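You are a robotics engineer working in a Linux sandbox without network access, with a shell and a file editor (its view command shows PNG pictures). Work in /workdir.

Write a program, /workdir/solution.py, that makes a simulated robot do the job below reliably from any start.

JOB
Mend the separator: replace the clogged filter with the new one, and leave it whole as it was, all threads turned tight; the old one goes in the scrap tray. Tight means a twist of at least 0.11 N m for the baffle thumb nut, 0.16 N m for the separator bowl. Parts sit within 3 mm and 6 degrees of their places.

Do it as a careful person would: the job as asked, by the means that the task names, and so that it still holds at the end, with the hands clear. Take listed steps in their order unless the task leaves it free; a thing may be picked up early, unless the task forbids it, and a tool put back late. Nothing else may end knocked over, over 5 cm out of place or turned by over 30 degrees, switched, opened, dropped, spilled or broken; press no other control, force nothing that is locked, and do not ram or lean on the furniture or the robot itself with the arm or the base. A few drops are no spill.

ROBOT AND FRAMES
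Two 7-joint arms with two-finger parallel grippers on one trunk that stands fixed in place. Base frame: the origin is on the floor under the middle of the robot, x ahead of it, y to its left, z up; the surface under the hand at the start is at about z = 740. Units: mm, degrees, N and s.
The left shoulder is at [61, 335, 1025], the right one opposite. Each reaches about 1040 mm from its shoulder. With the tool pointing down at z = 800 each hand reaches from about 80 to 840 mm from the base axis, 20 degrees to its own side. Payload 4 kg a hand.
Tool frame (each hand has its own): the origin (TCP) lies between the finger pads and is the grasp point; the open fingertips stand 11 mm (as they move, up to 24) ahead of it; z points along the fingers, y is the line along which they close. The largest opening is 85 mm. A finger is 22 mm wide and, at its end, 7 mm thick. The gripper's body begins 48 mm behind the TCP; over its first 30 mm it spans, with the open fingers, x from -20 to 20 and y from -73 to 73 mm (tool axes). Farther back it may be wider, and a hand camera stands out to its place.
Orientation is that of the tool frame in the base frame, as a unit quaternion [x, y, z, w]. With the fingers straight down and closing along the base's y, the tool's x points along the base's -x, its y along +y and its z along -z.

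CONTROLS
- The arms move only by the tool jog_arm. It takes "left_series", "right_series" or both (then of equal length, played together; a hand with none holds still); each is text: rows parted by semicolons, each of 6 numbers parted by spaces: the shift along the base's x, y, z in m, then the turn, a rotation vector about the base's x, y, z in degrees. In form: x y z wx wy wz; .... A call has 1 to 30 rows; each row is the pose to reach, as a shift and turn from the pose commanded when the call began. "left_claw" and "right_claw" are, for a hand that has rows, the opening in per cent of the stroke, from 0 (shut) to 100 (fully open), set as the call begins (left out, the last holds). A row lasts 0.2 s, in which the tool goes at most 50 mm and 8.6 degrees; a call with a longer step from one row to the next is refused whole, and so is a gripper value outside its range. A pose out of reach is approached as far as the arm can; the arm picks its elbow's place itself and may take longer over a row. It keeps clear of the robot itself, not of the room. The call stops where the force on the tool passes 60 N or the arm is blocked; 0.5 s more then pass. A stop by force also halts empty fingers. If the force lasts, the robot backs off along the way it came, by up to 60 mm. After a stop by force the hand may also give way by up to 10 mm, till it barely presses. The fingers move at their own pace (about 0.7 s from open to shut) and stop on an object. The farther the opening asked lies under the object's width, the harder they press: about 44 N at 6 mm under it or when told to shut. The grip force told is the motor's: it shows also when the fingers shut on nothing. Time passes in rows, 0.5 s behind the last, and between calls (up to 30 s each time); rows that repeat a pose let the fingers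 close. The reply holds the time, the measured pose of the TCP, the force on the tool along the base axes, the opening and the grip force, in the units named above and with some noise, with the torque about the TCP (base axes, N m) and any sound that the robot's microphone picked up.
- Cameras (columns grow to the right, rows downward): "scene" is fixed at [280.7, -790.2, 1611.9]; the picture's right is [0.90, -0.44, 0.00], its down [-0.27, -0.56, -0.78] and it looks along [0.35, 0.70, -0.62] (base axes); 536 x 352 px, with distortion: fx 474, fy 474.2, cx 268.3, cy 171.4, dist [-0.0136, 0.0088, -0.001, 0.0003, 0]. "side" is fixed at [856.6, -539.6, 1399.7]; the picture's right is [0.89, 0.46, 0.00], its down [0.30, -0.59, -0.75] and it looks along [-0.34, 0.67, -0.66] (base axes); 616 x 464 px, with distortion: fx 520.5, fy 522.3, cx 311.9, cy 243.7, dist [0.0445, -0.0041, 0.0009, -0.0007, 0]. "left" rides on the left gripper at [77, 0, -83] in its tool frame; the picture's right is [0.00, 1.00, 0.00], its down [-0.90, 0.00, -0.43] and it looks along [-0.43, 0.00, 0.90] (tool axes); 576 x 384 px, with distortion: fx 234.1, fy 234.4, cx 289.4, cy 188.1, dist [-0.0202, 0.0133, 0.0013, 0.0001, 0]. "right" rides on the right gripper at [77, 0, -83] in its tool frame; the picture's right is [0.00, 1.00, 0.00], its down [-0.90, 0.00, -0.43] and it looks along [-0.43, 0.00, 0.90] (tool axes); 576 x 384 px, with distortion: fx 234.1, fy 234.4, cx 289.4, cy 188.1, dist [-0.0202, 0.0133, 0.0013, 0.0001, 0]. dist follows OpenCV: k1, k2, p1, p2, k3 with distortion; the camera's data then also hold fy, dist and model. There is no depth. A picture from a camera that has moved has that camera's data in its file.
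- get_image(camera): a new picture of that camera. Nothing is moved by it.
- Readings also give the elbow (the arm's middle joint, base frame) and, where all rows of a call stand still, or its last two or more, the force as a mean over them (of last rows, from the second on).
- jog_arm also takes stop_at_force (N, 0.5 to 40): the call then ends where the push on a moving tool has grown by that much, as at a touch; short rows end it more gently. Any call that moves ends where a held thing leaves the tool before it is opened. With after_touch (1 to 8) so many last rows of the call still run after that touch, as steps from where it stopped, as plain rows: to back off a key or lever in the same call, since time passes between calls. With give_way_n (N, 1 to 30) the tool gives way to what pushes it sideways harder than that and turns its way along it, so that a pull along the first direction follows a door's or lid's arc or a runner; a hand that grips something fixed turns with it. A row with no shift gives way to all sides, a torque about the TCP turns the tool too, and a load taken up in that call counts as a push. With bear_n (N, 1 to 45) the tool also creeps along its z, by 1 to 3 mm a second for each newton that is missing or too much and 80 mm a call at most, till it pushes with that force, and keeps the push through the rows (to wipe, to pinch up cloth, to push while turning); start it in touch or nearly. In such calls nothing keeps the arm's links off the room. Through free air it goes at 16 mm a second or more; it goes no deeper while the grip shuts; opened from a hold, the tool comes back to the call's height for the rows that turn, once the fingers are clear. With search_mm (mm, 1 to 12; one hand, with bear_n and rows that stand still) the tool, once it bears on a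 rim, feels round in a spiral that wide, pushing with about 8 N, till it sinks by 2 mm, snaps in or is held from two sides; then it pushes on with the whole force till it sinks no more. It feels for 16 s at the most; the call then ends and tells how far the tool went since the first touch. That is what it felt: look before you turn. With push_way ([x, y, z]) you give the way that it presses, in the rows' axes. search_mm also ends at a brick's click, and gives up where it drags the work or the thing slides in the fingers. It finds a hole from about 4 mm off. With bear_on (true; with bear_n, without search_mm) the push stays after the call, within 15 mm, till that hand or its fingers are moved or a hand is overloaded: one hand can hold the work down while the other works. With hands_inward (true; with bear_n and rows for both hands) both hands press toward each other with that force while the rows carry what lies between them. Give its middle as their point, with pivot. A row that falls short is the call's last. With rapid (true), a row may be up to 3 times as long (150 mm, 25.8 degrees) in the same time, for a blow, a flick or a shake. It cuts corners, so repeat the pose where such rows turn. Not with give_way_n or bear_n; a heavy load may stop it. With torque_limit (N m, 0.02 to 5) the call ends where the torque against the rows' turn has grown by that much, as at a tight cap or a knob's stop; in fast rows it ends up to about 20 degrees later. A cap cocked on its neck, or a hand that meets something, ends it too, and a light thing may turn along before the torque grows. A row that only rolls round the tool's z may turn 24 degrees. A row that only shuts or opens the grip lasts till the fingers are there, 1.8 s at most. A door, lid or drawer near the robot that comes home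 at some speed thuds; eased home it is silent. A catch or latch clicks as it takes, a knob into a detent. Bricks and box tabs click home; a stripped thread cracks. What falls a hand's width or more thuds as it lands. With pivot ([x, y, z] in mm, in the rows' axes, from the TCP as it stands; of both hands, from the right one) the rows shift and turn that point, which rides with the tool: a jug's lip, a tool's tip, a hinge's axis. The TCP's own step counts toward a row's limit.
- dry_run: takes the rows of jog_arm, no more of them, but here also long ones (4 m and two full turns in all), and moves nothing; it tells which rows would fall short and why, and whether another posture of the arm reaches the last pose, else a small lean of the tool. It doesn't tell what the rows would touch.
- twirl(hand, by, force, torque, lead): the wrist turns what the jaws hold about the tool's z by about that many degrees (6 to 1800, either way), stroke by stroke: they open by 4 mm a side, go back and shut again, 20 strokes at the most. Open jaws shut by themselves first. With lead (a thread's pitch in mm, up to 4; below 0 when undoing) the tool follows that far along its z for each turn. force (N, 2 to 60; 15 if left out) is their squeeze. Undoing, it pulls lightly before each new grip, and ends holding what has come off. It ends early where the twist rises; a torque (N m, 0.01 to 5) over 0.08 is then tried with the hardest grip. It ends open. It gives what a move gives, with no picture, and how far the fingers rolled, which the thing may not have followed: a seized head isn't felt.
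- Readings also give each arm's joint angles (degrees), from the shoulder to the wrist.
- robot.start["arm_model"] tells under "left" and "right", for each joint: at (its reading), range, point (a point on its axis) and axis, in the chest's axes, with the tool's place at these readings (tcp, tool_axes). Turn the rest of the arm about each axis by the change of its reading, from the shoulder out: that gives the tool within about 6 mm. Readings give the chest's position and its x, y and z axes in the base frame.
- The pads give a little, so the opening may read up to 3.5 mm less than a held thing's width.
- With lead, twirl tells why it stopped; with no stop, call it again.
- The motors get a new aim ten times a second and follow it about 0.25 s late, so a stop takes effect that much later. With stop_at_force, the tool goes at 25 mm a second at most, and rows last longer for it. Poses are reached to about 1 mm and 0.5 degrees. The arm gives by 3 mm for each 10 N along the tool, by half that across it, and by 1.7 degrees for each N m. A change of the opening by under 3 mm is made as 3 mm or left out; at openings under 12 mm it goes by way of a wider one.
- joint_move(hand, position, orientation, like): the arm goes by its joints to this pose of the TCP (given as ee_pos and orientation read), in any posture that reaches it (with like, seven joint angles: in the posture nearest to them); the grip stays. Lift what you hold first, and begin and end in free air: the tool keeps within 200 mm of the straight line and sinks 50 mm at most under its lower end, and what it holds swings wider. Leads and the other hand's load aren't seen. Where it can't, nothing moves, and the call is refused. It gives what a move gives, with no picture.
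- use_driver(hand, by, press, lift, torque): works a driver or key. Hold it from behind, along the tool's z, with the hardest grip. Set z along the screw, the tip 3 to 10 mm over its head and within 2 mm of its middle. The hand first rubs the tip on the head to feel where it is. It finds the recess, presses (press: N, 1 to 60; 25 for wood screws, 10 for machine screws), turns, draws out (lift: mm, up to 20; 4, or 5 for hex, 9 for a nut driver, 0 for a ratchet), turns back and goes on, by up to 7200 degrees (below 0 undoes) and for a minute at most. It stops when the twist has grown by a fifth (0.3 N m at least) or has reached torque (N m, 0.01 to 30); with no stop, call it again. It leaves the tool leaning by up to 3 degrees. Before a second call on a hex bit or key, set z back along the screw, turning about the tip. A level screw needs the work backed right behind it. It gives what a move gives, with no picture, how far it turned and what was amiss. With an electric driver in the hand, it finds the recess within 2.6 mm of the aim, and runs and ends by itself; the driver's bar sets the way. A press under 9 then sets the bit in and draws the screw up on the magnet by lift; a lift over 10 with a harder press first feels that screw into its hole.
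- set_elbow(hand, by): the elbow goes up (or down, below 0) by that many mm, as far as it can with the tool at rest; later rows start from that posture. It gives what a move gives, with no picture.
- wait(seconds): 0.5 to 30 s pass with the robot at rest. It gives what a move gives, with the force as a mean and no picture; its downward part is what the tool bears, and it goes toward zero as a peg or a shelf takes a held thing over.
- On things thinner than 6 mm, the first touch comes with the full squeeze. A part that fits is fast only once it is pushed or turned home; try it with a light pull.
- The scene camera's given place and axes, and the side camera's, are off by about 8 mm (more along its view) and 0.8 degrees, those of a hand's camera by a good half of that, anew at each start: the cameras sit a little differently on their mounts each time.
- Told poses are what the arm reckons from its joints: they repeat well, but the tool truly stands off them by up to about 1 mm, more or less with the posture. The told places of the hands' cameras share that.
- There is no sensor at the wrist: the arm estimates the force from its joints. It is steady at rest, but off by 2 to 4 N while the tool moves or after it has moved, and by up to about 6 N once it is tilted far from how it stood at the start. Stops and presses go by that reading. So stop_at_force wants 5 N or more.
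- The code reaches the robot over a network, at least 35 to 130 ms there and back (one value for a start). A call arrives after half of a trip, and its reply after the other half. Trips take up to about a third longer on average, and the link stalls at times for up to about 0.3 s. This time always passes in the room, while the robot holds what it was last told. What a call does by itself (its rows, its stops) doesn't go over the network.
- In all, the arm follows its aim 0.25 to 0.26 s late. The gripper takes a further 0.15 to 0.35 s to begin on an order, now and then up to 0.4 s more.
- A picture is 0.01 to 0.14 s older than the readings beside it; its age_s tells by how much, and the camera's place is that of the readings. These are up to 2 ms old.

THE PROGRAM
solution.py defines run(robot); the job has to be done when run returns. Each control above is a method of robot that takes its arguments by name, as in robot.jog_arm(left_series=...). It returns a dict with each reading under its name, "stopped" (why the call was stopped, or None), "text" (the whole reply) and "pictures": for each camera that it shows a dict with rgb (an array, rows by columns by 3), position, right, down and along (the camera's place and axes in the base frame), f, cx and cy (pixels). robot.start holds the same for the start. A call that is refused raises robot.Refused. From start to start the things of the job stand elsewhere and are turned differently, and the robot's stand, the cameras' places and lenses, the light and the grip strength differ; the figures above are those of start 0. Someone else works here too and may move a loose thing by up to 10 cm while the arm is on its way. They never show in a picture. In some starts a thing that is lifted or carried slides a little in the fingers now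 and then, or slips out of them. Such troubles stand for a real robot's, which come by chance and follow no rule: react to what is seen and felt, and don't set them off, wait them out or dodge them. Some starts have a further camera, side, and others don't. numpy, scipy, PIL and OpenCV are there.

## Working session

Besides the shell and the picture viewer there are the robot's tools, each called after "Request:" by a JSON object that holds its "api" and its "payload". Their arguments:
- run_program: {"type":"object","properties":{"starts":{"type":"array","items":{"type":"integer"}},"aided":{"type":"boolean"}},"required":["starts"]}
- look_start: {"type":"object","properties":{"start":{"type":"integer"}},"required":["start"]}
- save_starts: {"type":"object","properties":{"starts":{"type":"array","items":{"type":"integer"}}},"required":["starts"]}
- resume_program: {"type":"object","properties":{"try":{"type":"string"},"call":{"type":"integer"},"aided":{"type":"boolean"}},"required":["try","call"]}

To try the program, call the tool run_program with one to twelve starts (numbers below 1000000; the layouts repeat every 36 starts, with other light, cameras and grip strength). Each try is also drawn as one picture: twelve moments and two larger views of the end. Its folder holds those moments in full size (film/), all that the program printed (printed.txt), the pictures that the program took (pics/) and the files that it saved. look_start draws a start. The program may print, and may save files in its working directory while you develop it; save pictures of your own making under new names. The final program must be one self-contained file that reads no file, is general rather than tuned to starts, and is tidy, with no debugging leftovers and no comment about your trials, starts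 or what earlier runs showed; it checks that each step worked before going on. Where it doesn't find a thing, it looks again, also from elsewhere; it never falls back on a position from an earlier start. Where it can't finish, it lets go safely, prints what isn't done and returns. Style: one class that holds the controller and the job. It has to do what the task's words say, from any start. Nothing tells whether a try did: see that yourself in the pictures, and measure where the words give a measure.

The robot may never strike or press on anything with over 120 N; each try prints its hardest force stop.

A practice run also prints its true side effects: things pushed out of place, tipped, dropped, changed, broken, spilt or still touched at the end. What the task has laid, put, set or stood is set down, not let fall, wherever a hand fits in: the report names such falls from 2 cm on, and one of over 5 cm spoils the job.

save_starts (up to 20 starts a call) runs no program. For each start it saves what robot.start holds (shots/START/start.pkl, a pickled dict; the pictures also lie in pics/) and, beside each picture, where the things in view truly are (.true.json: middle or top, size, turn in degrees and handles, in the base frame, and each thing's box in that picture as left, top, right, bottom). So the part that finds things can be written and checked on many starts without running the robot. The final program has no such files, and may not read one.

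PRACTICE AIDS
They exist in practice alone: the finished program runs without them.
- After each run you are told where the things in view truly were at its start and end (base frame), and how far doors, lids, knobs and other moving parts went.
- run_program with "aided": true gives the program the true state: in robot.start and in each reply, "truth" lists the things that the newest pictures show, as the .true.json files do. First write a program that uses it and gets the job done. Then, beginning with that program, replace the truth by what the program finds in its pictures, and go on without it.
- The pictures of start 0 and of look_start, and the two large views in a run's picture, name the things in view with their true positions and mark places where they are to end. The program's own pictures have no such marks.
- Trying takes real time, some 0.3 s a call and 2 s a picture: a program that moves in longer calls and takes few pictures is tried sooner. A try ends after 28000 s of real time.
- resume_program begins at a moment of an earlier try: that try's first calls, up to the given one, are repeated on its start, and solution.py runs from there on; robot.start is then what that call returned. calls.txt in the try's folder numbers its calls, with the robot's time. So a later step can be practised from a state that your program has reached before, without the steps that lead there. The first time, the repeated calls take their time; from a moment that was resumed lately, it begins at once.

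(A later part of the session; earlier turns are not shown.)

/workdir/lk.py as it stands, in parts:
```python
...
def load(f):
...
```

Request:
{"api": "run_program", "payload": {"starts": [124,125,126,127,128,129,130,131,132,133,134,135]}}

```text
start 124: the program ran to its end; ended at 752 s after 426 calls; force stops 0; side effects: none; picture: runs/029_start124/film.png
truly, at the start (base frame, mm): new filter middle [616.0, -13.0, 761.0], turned -143.0 degrees; baffle thumb nut middle [665.0, -100.0, 826.0], turned -90.0 degrees; separator bowl middle [665.0, -100.0, 820.0], turned -90.0 degrees; clogged filter middle [665.0, -100.0, 807.0], turned -90.0 degrees; trap scrap top [665.0, 130.0, 752.0], turned -90.0 degrees; separator head middle [665.0, -100.0, 790.0], turned -90.0 degrees; separator project board middle [655.0, -100.0, 752.0], turned -90.0 degrees; scrap tray middle [665.0, 130.0, 759.0], turned -90.0 degrees
truly, at the end (base frame, mm): new filter middle [664.0, -100.0, 807.0], turned -126.0 degrees; baffle thumb nut middle [665.0, -100.0, 826.0], turned -159.0 degrees; separator bowl middle [665.0, -100.0, 820.0], turned 109.0 degrees; clogged filter middle [674.0, 133.0, 765.0], turned -118.0 degrees; trap scrap top [665.0, 131.0, 752.0], turned -90.0 degrees; separator head middle [665.0, -100.0, 790.0], turned -89.0 degrees; separator project board middle [655.0, -100.0, 752.0], turned -90.0 degrees; scrap tray middle [665.0, 131.0, 759.0], turned -90.0 degrees; separator leaflet middle [931.0, -87.0, 873.0], turned -93.0 degrees
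The filter is replaced; the nut and the bowl are tight.

start 125: the program ran to its end; ended at 789 s after 432 calls; force stops 0; side effects: none; picture: runs/029_start125/film.png
truly, at the start (base frame, mm): new filter middle [788.0, -110.0, 761.0], turned -166.0 degrees; baffle thumb nut middle [715.0, -100.0, 826.0], turned -90.0 degrees; separator bowl middle [715.0, -100.0, 820.0], turned -90.0 degrees; clogged filter middle [715.0, -100.0, 807.0], turned -90.0 degrees; trap scrap top [715.0, 130.0, 752.0], turned -90.0 degrees; separator head middle [715.0, -100.0, 790.0], turned -90.0 degrees; separator project board middle [705.0, -100.0, 752.0], turned -90.0 degrees; scrap tray middle [715.0, 130.0, 759.0], turned -90.0 degrees
truly, at the end (base frame, mm): new filter middle [716.0, -100.0, 807.0], turned -148.0 degrees; baffle thumb nut middle [715.0, -100.0, 826.0], turned -112.0 degrees; separator bowl middle [715.0, -100.0, 820.0], turned 122.0 degrees; clogged filter middle [721.0, 133.0, 765.0], turned -119.0 degrees; trap scrap top [716.0, 130.0, 752.0], turned -90.0 degrees; separator head middle [715.0, -100.0, 790.0], turned -89.0 degrees; separator project board middle [705.0, -100.0, 752.0], turned -90.0 degrees; scrap tray middle [716.0, 130.0, 759.0], turned -90.0 degrees; separator leaflet middle [985.0, -61.0, 873.0], turned -88.0 degrees
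The filter is replaced; the nut and the bowl are tight.

start 126: the program ran to its end; ended at 766 s after 446 calls; force stops 0; side effects: none; picture: runs/029_start126/film.png
truly, at the start (base frame, mm): new filter middle [612.0, -106.0, 761.0], turned 68.0 degrees; baffle thumb nut middle [665.0, -50.0, 826.0], turned -90.0 degrees; separator bowl middle [665.0, -50.0, 820.0], turned -90.0 degrees; clogged filter middle [665.0, -50.0, 807.0], turned -90.0 degrees; trap scrap top [665.0, 180.0, 752.0], turned -90.0 degrees; scrap tray middle [665.0, 180.0, 759.0], turned -90.0 degrees; separator head middle [665.0, -50.0, 790.0], turned -90.0 degrees; separator project board middle [655.0, -50.0, 752.0], turned -90.0 degrees
truly, at the end (base frame, mm): new filter middle [666.0, -49.0, 807.0], turned 70.0 degrees; baffle thumb nut middle [665.0, -49.0, 826.0], turned -148.0 degrees; separator bowl middle [665.0, -49.0, 820.0], turned 102.0 degrees; clogged filter middle [671.0, 185.0, 765.0], turned -90.0 degrees; trap scrap top [666.0, 181.0, 752.0], turned -90.0 degrees; separator head middle [665.0, -49.0, 790.0], turned -89.0 degrees; separator project board middle [656.0, -49.0, 752.0], turned -90.0 degrees; scrap tray middle [666.0, 181.0, 759.0], turned -90.0 degrees; separator leaflet middle [939.0, -85.0, 873.0], turned -88.0 degrees
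The filter is replaced; the nut and the bowl are tight.

start 127: the program ran to its end; ended at 799 s after 441 calls; force stops 0; side effects: none; picture: runs/029_start127/film.png
truly, at the start (base frame, mm): new filter middle [745.0, 41.0, 761.0], turned 13.0 degrees; baffle thumb nut middle [665.0, 0.0, 826.0], turned -90.0 degrees; separator bowl middle [665.0, 0.0, 820.0], turned -90.0 degrees; clogged filter middle [665.0, 0.0, 807.0], turned -90.0 degrees; trap scrap top [665.0, 230.0, 752.0], turned -90.0 degrees; scrap tray middle [665.0, 230.0, 759.0], turned -90.0 degrees; separator head middle [665.0, 0.0, 790.0], turned -90.0 degrees; separator project board middle [655.0, 0.0, 752.0], turned -90.0 degrees
truly, at the end (base frame, mm): new filter middle [664.0, -1.0, 807.0], turned 15.0 degrees; baffle thumb nut middle [665.0, 0.0, 826.0], turned -142.0 degrees; separator bowl middle [665.0, 0.0, 820.0], turned 169.0 degrees; clogged filter middle [672.0, 232.0, 765.0], turned -105.0 degrees; trap scrap top [665.0, 231.0, 752.0], turned -90.0 degrees; separator head middle [665.0, 0.0, 790.0], turned -89.0 degrees; separator project board middle [655.0, 0.0, 752.0], turned -90.0 degrees; scrap tray middle [665.0, 231.0, 759.0], turned -90.0 degrees; separator leaflet middle [934.0, -37.0, 873.0], turned -87.0 degrees
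The filter is replaced; the nut and the bowl are tight.

start 128: the program ran to its end; ended at 803 s after 463 calls; force stops 0; side effects: none; picture: runs/029_start128/film.png
truly, at the start (base frame, mm): new filter middle [730.0, -192.0, 761.0], turned 107.0 degrees; baffle thumb nut middle [665.0, -50.0, 826.0], turned -90.0 degrees; separator bowl middle [665.0, -50.0, 820.0], turned -90.0 degrees; clogged filter middle [665.0, -50.0, 807.0], turned -90.0 degrees; trap scrap top [665.0, 180.0, 752.0], turned -90.0 degrees; scrap tray middle [665.0, 180.0, 759.0], turned -90.0 degrees; separator head middle [665.0, -50.0, 790.0], turned -90.0 degrees; separator project board middle [655.0, -50.0, 752.0], turned -90.0 degrees
truly, at the end (base frame, mm): new filter middle [665.0, -50.0, 807.0], turned 123.0 degrees; baffle thumb nut middle [665.0, -50.0, 826.0], turned -154.0 degrees; separator bowl middle [665.0, -50.0, 820.0], turned 81.0 degrees; clogged filter middle [668.0, 179.0, 765.0], turned -105.0 degrees; trap scrap top [665.0, 180.0, 752.0], turned -90.0 degrees; separator head middle [665.0, -50.0, 790.0], turned -89.0 degrees; separator project board middle [655.0, -50.0, 752.0], turned -90.0 degrees; scrap tray middle [665.0, 180.0, 759.0], turned -90.0 degrees; separator leaflet middle [934.0, -56.0, 873.0], turned -87.0 degrees
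The filter is replaced; the nut and the bowl are tight.

start 129: the program ran to its end; ended at 790 s after 460 calls; force stops 0; side effects: none; picture: runs/029_start129/film.png
truly, at the start (base frame, mm): new filter middle [744.0, -185.0, 761.0], turned 137.0 degrees; baffle thumb nut middle [665.0, -100.0, 826.0], turned -90.0 degrees; separator bowl middle [665.0, -100.0, 820.0], turned -90.0 degrees; clogged filter middle [665.0, -100.0, 807.0], turned -90.0 degrees; trap scrap top [665.0, 130.0, 752.0], turned -90.0 degrees; separator head middle [665.0, -100.0, 790.0], turned -90.0 degrees; separator project board middle [655.0, -100.0, 752.0], turned -90.0 degrees; scrap tray middle [665.0, 130.0, 759.0], turned -90.0 degrees
truly, at the end (base frame, mm): new filter middle [666.0, -100.0, 807.0], turned 152.0 degrees; baffle thumb nut middle [665.0, -100.0, 826.0], turned -146.0 degrees; separator bowl middle [665.0, -100.0, 820.0], turned 67.0 degrees; clogged filter middle [672.0, 132.0, 765.0], turned -89.0 degrees; trap scrap top [665.0, 130.0, 752.0], turned -90.0 degrees; separator head middle [665.0, -100.0, 790.0], turned -89.0 degrees; separator project board middle [655.0, -100.0, 752.0], turned -90.0 degrees; scrap tray middle [665.0, 130.0, 759.0], turned -90.0 degrees; separator leaflet middle [933.0, -95.0, 873.0], turned -93.0 degrees
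The filter is replaced; the nut and the bowl are tight.

start 130: the program ran to its end; ended at 773 s after 431 calls; force stops 0; side effects: none; picture: runs/029_start130/film.png
truly, at the start (base frame, mm): new filter middle [759.0, 19.0, 761.0], turned -90.0 degrees; baffle thumb nut middle [665.0, 0.0, 826.0], turned -90.0 degrees; separator bowl middle [665.0, 0.0, 820.0], turned -90.0 degrees; clogged filter middle [665.0, 0.0, 807.0], turned -90.0 degrees; trap scrap top [665.0, 230.0, 752.0], turned -90.0 degrees; separator head middle [665.0, 0.0, 790.0], turned -90.0 degrees; separator project board middle [655.0, 0.0, 752.0], turned -90.0 degrees; scrap tray middle [665.0, 230.0, 759.0], turned -90.0 degrees
truly, at the end (base frame, mm): new filter middle [665.0, 0.0, 807.0], turned -89.0 degrees; baffle thumb nut middle [665.0, 0.0, 826.0], turned -145.0 degrees; separator bowl middle [665.0, 0.0, 820.0], turned 73.0 degrees; clogged filter middle [671.0, 233.0, 765.0], turned -105.0 degrees; trap scrap top [666.0, 231.0, 752.0], turned -90.0 degrees; separator head middle [665.0, 0.0, 790.0], turned -89.0 degrees; separator project board middle [655.0, 0.0, 752.0], turned -90.0 degrees; scrap tray middle [666.0, 231.0, 759.0], turned -90.0 degrees; separator leaflet middle [938.0, 11.0, 873.0], turned -91.0 degrees
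The filter is replaced; the nut and the bowl are tight.

start 131: the program ran to its end; ended at 782 s after 445 calls; force stops 0; side effects: none; picture: runs/029_start131/film.png
truly, at the start (base frame, mm): new filter middle [669.0, -138.0, 761.0], turned 134.0 degrees; baffle thumb nut middle [665.0, -50.0, 826.0], turned -90.0 degrees; separator bowl middle [665.0, -50.0, 820.0], turned -90.0 degrees; clogged filter middle [665.0, -50.0, 807.0], turned -90.0 degrees; trap scrap top [665.0, 180.0, 752.0], turned -90.0 degrees; scrap tray middle [665.0, 180.0, 759.0], turned -90.0 degrees; separator head middle [665.0, -50.0, 790.0], turned -90.0 degrees; separator project board middle [655.0, -50.0, 752.0], turned -90.0 degrees
truly, at the end (base frame, mm): new filter middle [664.0, -50.0, 807.0], turned 104.0 degrees; baffle thumb nut middle [664.0, -50.0, 826.0], turned -136.0 degrees; separator bowl middle [664.0, -50.0, 820.0], turned 168.0 degrees; clogged filter middle [672.0, 187.0, 765.0], turned -104.0 degrees; trap scrap top [664.0, 181.0, 752.0], turned -90.0 degrees; separator head middle [664.0, -50.0, 790.0], turned -89.0 degrees; separator project board middle [654.0, -50.0, 752.0], turned -90.0 degrees; scrap tray middle [664.0, 181.0, 759.0], turned -90.0 degrees; separator leaflet middle [943.0, -29.0, 873.0], turned -89.0 degrees
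The filter is replaced; the nut and the bowl are tight.

start 132: the program ran to its end; ended at 808 s after 449 calls; force stops 0; side effects: none; picture: runs/029_start132/film.png
truly, at the start (base frame, mm): new filter middle [675.0, -127.0, 761.0], turned 37.0 degrees; baffle thumb nut middle [615.0, 0.0, 826.0], turned -90.0 degrees; separator bowl middle [615.0, 0.0, 820.0], turned -90.0 degrees; clogged filter middle [615.0, 0.0, 807.0], turned -90.0 degrees; trap scrap top [615.0, 230.0, 752.0], turned -90.0 degrees; scrap tray middle [615.0, 230.0, 759.0], turned -90.0 degrees; separator head middle [615.0, 0.0, 790.0], turned -90.0 degrees; separator project board middle [605.0, 0.0, 752.0], turned -90.0 degrees
truly, at the end (base frame, mm): new filter middle [616.0, 1.0, 807.0], turned 68.0 degrees; baffle thumb nut middle [616.0, 0.0, 826.0], turned -119.0 degrees; separator bowl middle [616.0, 0.0, 820.0], turned 170.0 degrees; clogged filter middle [627.0, 233.0, 765.0], turned -60.0 degrees; trap scrap top [616.0, 231.0, 752.0], turned -90.0 degrees; separator head middle [616.0, 0.0, 790.0], turned -89.0 degrees; separator project board middle [606.0, 0.0, 752.0], turned -90.0 degrees; scrap tray middle [616.0, 231.0, 759.0], turned -90.0 degrees; separator leaflet middle [891.0, -4.0, 873.0], turned -89.0 degrees
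The filter is replaced; the nut and the bowl are tight.

start 133: the program ran to its end; ended at 772 s after 454 calls; force stops 0; side effects: none; picture: runs/029_start133/film.png
truly, at the start (base frame, mm): new filter middle [677.0, -235.0, 761.0], turned 146.0 degrees; baffle thumb nut middle [665.0, -100.0, 826.0], turned -90.0 degrees; separator bowl middle [665.0, -100.0, 820.0], turned -90.0 degrees; clogged filter middle [665.0, -100.0, 807.0], turned -90.0 degrees; trap scrap top [665.0, 130.0, 752.0], turned -90.0 degrees; scrap tray middle [665.0, 130.0, 759.0], turned -90.0 degrees; separator head middle [665.0, -100.0, 790.0], turned -90.0 degrees; separator project board middle [655.0, -100.0, 752.0], turned -90.0 degrees
truly, at the end (base frame, mm): new filter middle [664.0, -100.0, 807.0], turned 161.0 degrees; baffle thumb nut middle [665.0, -100.0, 826.0], turned -145.0 degrees; separator bowl middle [665.0, -100.0, 820.0], turned 135.0 degrees; clogged filter middle [674.0, 132.0, 765.0], turned -119.0 degrees; trap scrap top [665.0, 130.0, 752.0], turned -90.0 degrees; separator head middle [665.0, -100.0, 790.0], turned -89.0 degrees; separator project board middle [655.0, -100.0, 752.0], turned -90.0 degrees; scrap tray middle [665.0, 130.0, 759.0], turned -90.0 degrees; separator leaflet middle [932.0, -93.0, 873.0], turned -89.0 degrees
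The filter is replaced; the nut and the bowl are tight.

start 134: the program ran to its end; ended at 778 s after 444 calls; force stops 0; side effects: none; picture: runs/029_start134/film.png
truly, at the start (base frame, mm): new filter middle [573.0, -199.0, 761.0], turned 61.0 degrees; baffle thumb nut middle [615.0, -50.0, 826.0], turned -90.0 degrees; separator bowl middle [615.0, -50.0, 820.0], turned -90.0 degrees; clogged filter middle [615.0, -50.0, 807.0], turned -90.0 degrees; trap scrap top [615.0, 180.0, 752.0], turned -90.0 degrees; separator head middle [615.0, -50.0, 790.0], turned -90.0 degrees; scrap tray middle [615.0, 180.0, 759.0], turned -90.0 degrees; separator project board middle [605.0, -50.0, 752.0], turned -90.0 degrees
truly, at the end (base frame, mm): new filter middle [616.0, -49.0, 807.0], turned 76.0 degrees; baffle thumb nut middle [616.0, -49.0, 826.0], turned -159.0 degrees; separator bowl middle [616.0, -49.0, 820.0], turned 93.0 degrees; clogged filter middle [625.0, 185.0, 765.0], turned -75.0 degrees; trap scrap top [616.0, 181.0, 752.0], turned -90.0 degrees; separator head middle [616.0, -49.0, 790.0], turned -89.0 degrees; separator project board middle [606.0, -49.0, 752.0], turned -90.0 degrees; scrap tray middle [616.0, 181.0, 759.0], turned -90.0 degrees; separator leaflet middle [884.0, -108.0, 873.0], turned -88.0 degrees
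The filter is replaced; the nut and the bowl are tight.

start 135: the program ran to its end; ended at 775 s after 431 calls; force stops 0; side effects: none; picture: runs/029_start135/film.png
truly, at the start (base frame, mm): new filter middle [708.0, -299.0, 761.0], turned -143.0 degrees; baffle thumb nut middle [715.0, -150.0, 826.0], turned -90.0 degrees; separator bowl middle [715.0, -150.0, 820.0], turned -90.0 degrees; clogged filter middle [715.0, -150.0, 807.0], turned -90.0 degrees; trap scrap top [715.0, 80.0, 752.0], turned -90.0 degrees; separator head middle [715.0, -150.0, 790.0], turned -90.0 degrees; separator project board middle [705.0, -150.0, 752.0], turned -90.0 degrees; scrap tray middle [715.0, 80.0, 759.0], turned -90.0 degrees
truly, at the end (base frame, mm): new filter middle [715.0, -149.0, 807.0], turned -124.0 degrees; baffle thumb nut middle [715.0, -149.0, 826.0], turned -121.0 degrees; separator bowl middle [715.0, -149.0, 820.0], turned 84.0 degrees; clogged filter middle [727.0, 84.0, 765.0], turned -136.0 degrees; trap scrap top [716.0, 81.0, 752.0], turned -90.0 degrees; separator head middle [715.0, -149.0, 790.0], turned -89.0 degrees; separator project board middle [705.0, -149.0, 752.0], turned -90.0 degrees; scrap tray middle [716.0, 81.0, 759.0], turned -90.0 degrees; separator leaflet middle [975.0, -150.0, 873.0], turned -89.0 degrees
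The filter is replaced; the nut and the bowl are tight.
```

```bash
cd /workdir && ls runs/027_start101 | head; sed -n '1,6p;400,412p' runs/027_start101/calls.txt | cut -c1-260; cmp main.py solution.py && echo same
```

```text
calls.txt
film
film.png
pics
printed.txt
solution.py
1 7.6 s joint_move
2 17.1 s joint_move
3 19.3 s jog_arm
4 20.4 s wait
5 20.5 s get_image
6 22.2 s jog_arm
400 710.8 s jog_arm
401 711.9 s wait
402 717.3 s jog_arm
403 720.0 s jog_arm
404 721.5 s jog_arm
405 722.7 s jog_arm
406 723.5 s jog_arm
407 724.7 s jog_arm
408 726.1 s jog_arm
409 727.1 s wait
410 727.2 s get_image
411 728.1 s jog_arm
412 729.2 s wait
same
```

```bash
cd /workdir && cmp main.py solution.py && cmp solution.py runs/029_start135/solution.py && echo "same file"; for d in runs/02[789]_start*; do echo -n "${d#runs/0??_start}:$(grep -c get_image $d/calls.txt) "; done; echo; ls runs/029_start135/pics | head -5; cat runs/02[789]_start*/printed.txt | sort | uniq -c
```

```text
same file
100:36 101:38 102:35 103:34 104:36 105:34 106:34 107:35 108:34 109:35 110:35 111:34 112:34 113:35 114:36 115:34 116:34 117:37 118:34 119:34 120:34 121:34 122:37 123:34 124:34 125:34 126:34 127:34 128:37 129:37 130:34 131:37 132:33 133:34 134:34 135:34 
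000_left.json
000_left.png
000_right.json
000_right.png
000_scene.json
     36 The filter is replaced; the nut and the bowl are tight.
```

```bash
cd /workdir && python3 - <<'E'
import glob,json,numpy as np
for s in (103,100,101,104,114,117,122,128,129,131):
    d=glob.glob(f'runs/02[789]_start{s}')[0]
    fs=[f for f in sorted(glob.glob(d+'/pics/*.json')) if '/000_' not in f and 'true' not in f]
    out=[]
    for f in fs[8:]:
        j=json.load(open(f)); p=np.array(j['position'],float)
        out.append(f"{f.split('/')[-1][:3]}:{p[2]:.0f}{'*' if p[2]>980 and abs(j['along'][2])>0.985 else ''}")
    print(s,len(fs),' '.join(out))
E
```

```text
103 34 091:916 098:929 108:932 113:948 190:945 195:882 203:877 208:941 219:918 224:915 232:911 237:988* 241:945 252:876 257:978 314:941 319:931 328:857 333:953 356:949 430:949 434:931 444:866 449:998 466:968 512:967
100 36 093:916 100:928 108:932 114:948 200:945 206:883 214:877 219:942 231:918 236:915 244:911 249:988* 255:931 263:863 268:965 286:942 292:931 300:857 305:954 320:948 398:948 402:932 409:988* 414:931 420:867 425:1001 444:967 497:967
101 38 090:916 098:928 108:932 113:948 189:944 213:945 218:881 226:876 231:942 239:917 245:915 252:910 257:988* 262:945 270:876 275:979 298:942 303:931 309:857 321:988* 325:931 331:857 336:954 351:949 426:949 430:931 437:867 442:1000 459:967 507:967
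104 36 098:915 105:927 115:931 120:948 201:945 208:882 216:876 221:941 229:918 235:910 243:905 248:988* 252:932 261:863 266:966 282:942 287:931 294:857 299:953 318:948 394:949 398:932 405:988* 409:931 415:868 421:1000 446:967 499:967
114 36 091:915 098:926 108:932 113:949 192:945 198:881 205:877 211:942 219:918 224:915 232:911 237:988* 242:938 248:870 253:974 278:942 283:931 291:857 297:954 311:949 385:949 389:931 397:989* 401:932 407:867 412:998 431:966 477:967
117 37 096:916 103:929 113:932 118:948 200:946 205:882 213:877 218:942 227:917 232:915 240:911 245:988* 249:932 258:862 263:965 281:942 287:931 295:857 308:988* 312:924 318:849 323:945 346:948 420:948 424:931 430:868 435:1000 452:967 507:967
122 37 092:916 100:928 110:931 115:947 199:944 206:880 213:876 219:941 227:918 232:916 240:910 245:988* 250:932 260:863 265:966 290:942 294:932 304:857 310:953 324:949 398:949 402:932 409:988* 414:1048* 418:931 428:867 433:1000 454:967 508:968
128 37 092:916 099:929 109:932 114:948 192:945 198:881 206:877 211:942 220:918 225:916 233:911 238:988* 242:931 253:862 265:988* 269:946 275:876 280:980 297:942 302:931 310:857 315:954 338:949 414:949 418:932 427:867 432:1000 453:967 510:967
129 37 093:916 100:928 110:932 115:948 197:945 203:881 211:876 216:942 229:917 234:909 242:905 247:988* 252:932 258:863 263:966 279:942 285:932 291:856 296:952 315:949 389:948 393:931 402:866 414:988* 418:931 424:867 430:999 451:967 507:967
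131 37 094:916 102:927 112:932 117:948 194:946 200:883 208:878 213:942 221:918 227:916 234:911 242:988* 246:931 253:863 258:966 282:941 288:931 296:857 308:989* 312:932 318:856 323:953 338:949 412:949 416:931 424:867 429:1000 446:967 492:966
```

```bash
cd /workdir && python3 - <<'E'
import glob,cv2,numpy as np
rows=[(100,398,402,409),(104,394,398,405),(114,385,389,397),(122,398,402,409),(101,303,309,321),(117,287,295,308),(128,242,253,265),(129,393,402,414),(131,288,296,308),(101,189,213,218)]
T=[]
for s,*ns in rows:
    d=glob.glob(f'runs/02[789]_start{s}')[0]
    for n in ns:
        im=cv2.resize(cv2.imread(glob.glob(f'{d}/pics/{n:03d}_*.png')[0]),(324,216),interpolation=cv2.INTER_AREA)
        cv2.putText(im,f'{s}:{n}',(3,15),0,0.55,(0,255,255),1,cv2.LINE_AA); T.append(im)
cv2.imwrite('pics/retries.png',np.vstack([np.hstack(T[i:i+6]) for i in range(0,30,6)]))
E
for x in "027_start101 309 321" "028_start117 295 308" "029_start128 253 265" "029_start129 402 414" "029_start131 296 308"; do set -- $x; echo -n "$1: "; awk -v a=$2 -v b=$3 '$1>=a && $1<=b {printf "%s(%.1f) ", substr($4,1,4), $2-t} {t=$2}' runs/$1/calls.txt; echo; done
```

```text
027_start101: jog_(0.8) wait(1.1) jog_(0.8) wait(1.1) jog_(1.2) wait(1.0) jog_(1.3) jog_(0.8) jog_(3.0) jog_(1.3) jog_(5.4) jog_(1.2) jog_(0.7) 
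028_start117: wait(1.1) jog_(2.1) jog_(1.7) jog_(1.1) jog_(0.8) jog_(0.9) jog_(1.0) wait(1.1) get_(0.1) jog_(0.8) wait(1.1) jog_(1.4) wait(1.1) jog_(0.8) 
029_start128: jog_(1.0) jog_(1.1) wait(1.1) get_(0.1) jog_(1.1) jog_(0.7) jog_(2.0) wait(1.1) get_(0.1) jog_(0.8) wait(1.0) jog_(0.8) wait(1.1) 
029_start129: get_(0.1) jog_(0.8) wait(1.0) jog_(0.8) wait(1.0) jog_(3.2) wait(1.0) jog_(0.8) wait(1.0) jog_(0.8) jog_(0.7) jog_(2.7) jog_(1.1) 
029_start131: jog_(0.8) wait(1.0) jog_(1.2) wait(1.0) jog_(0.8) jog_(0.7) jog_(3.3) jog_(1.4) jog_(5.0) jog_(1.1) jog_(0.8) jog_(4.3) jog_(1.2) 
```

View /workdir/pics/retries.png

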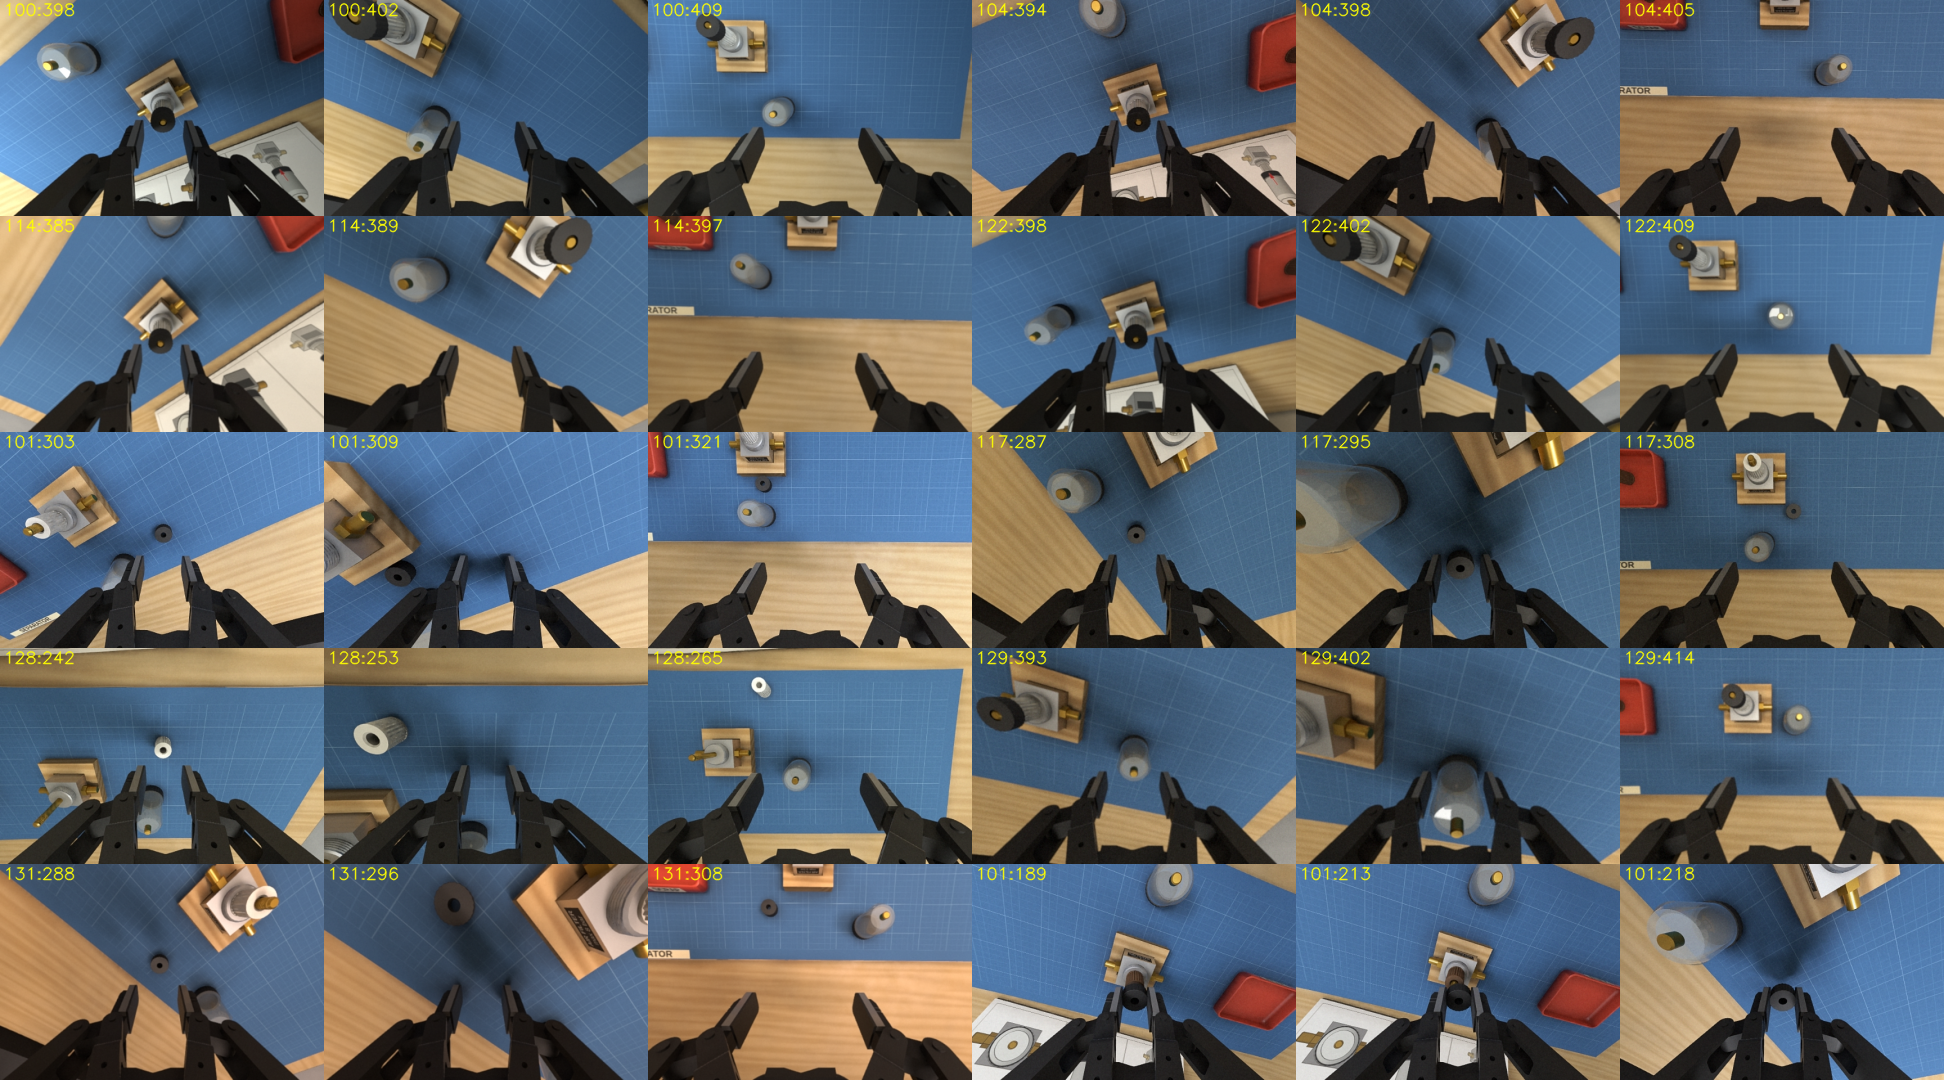

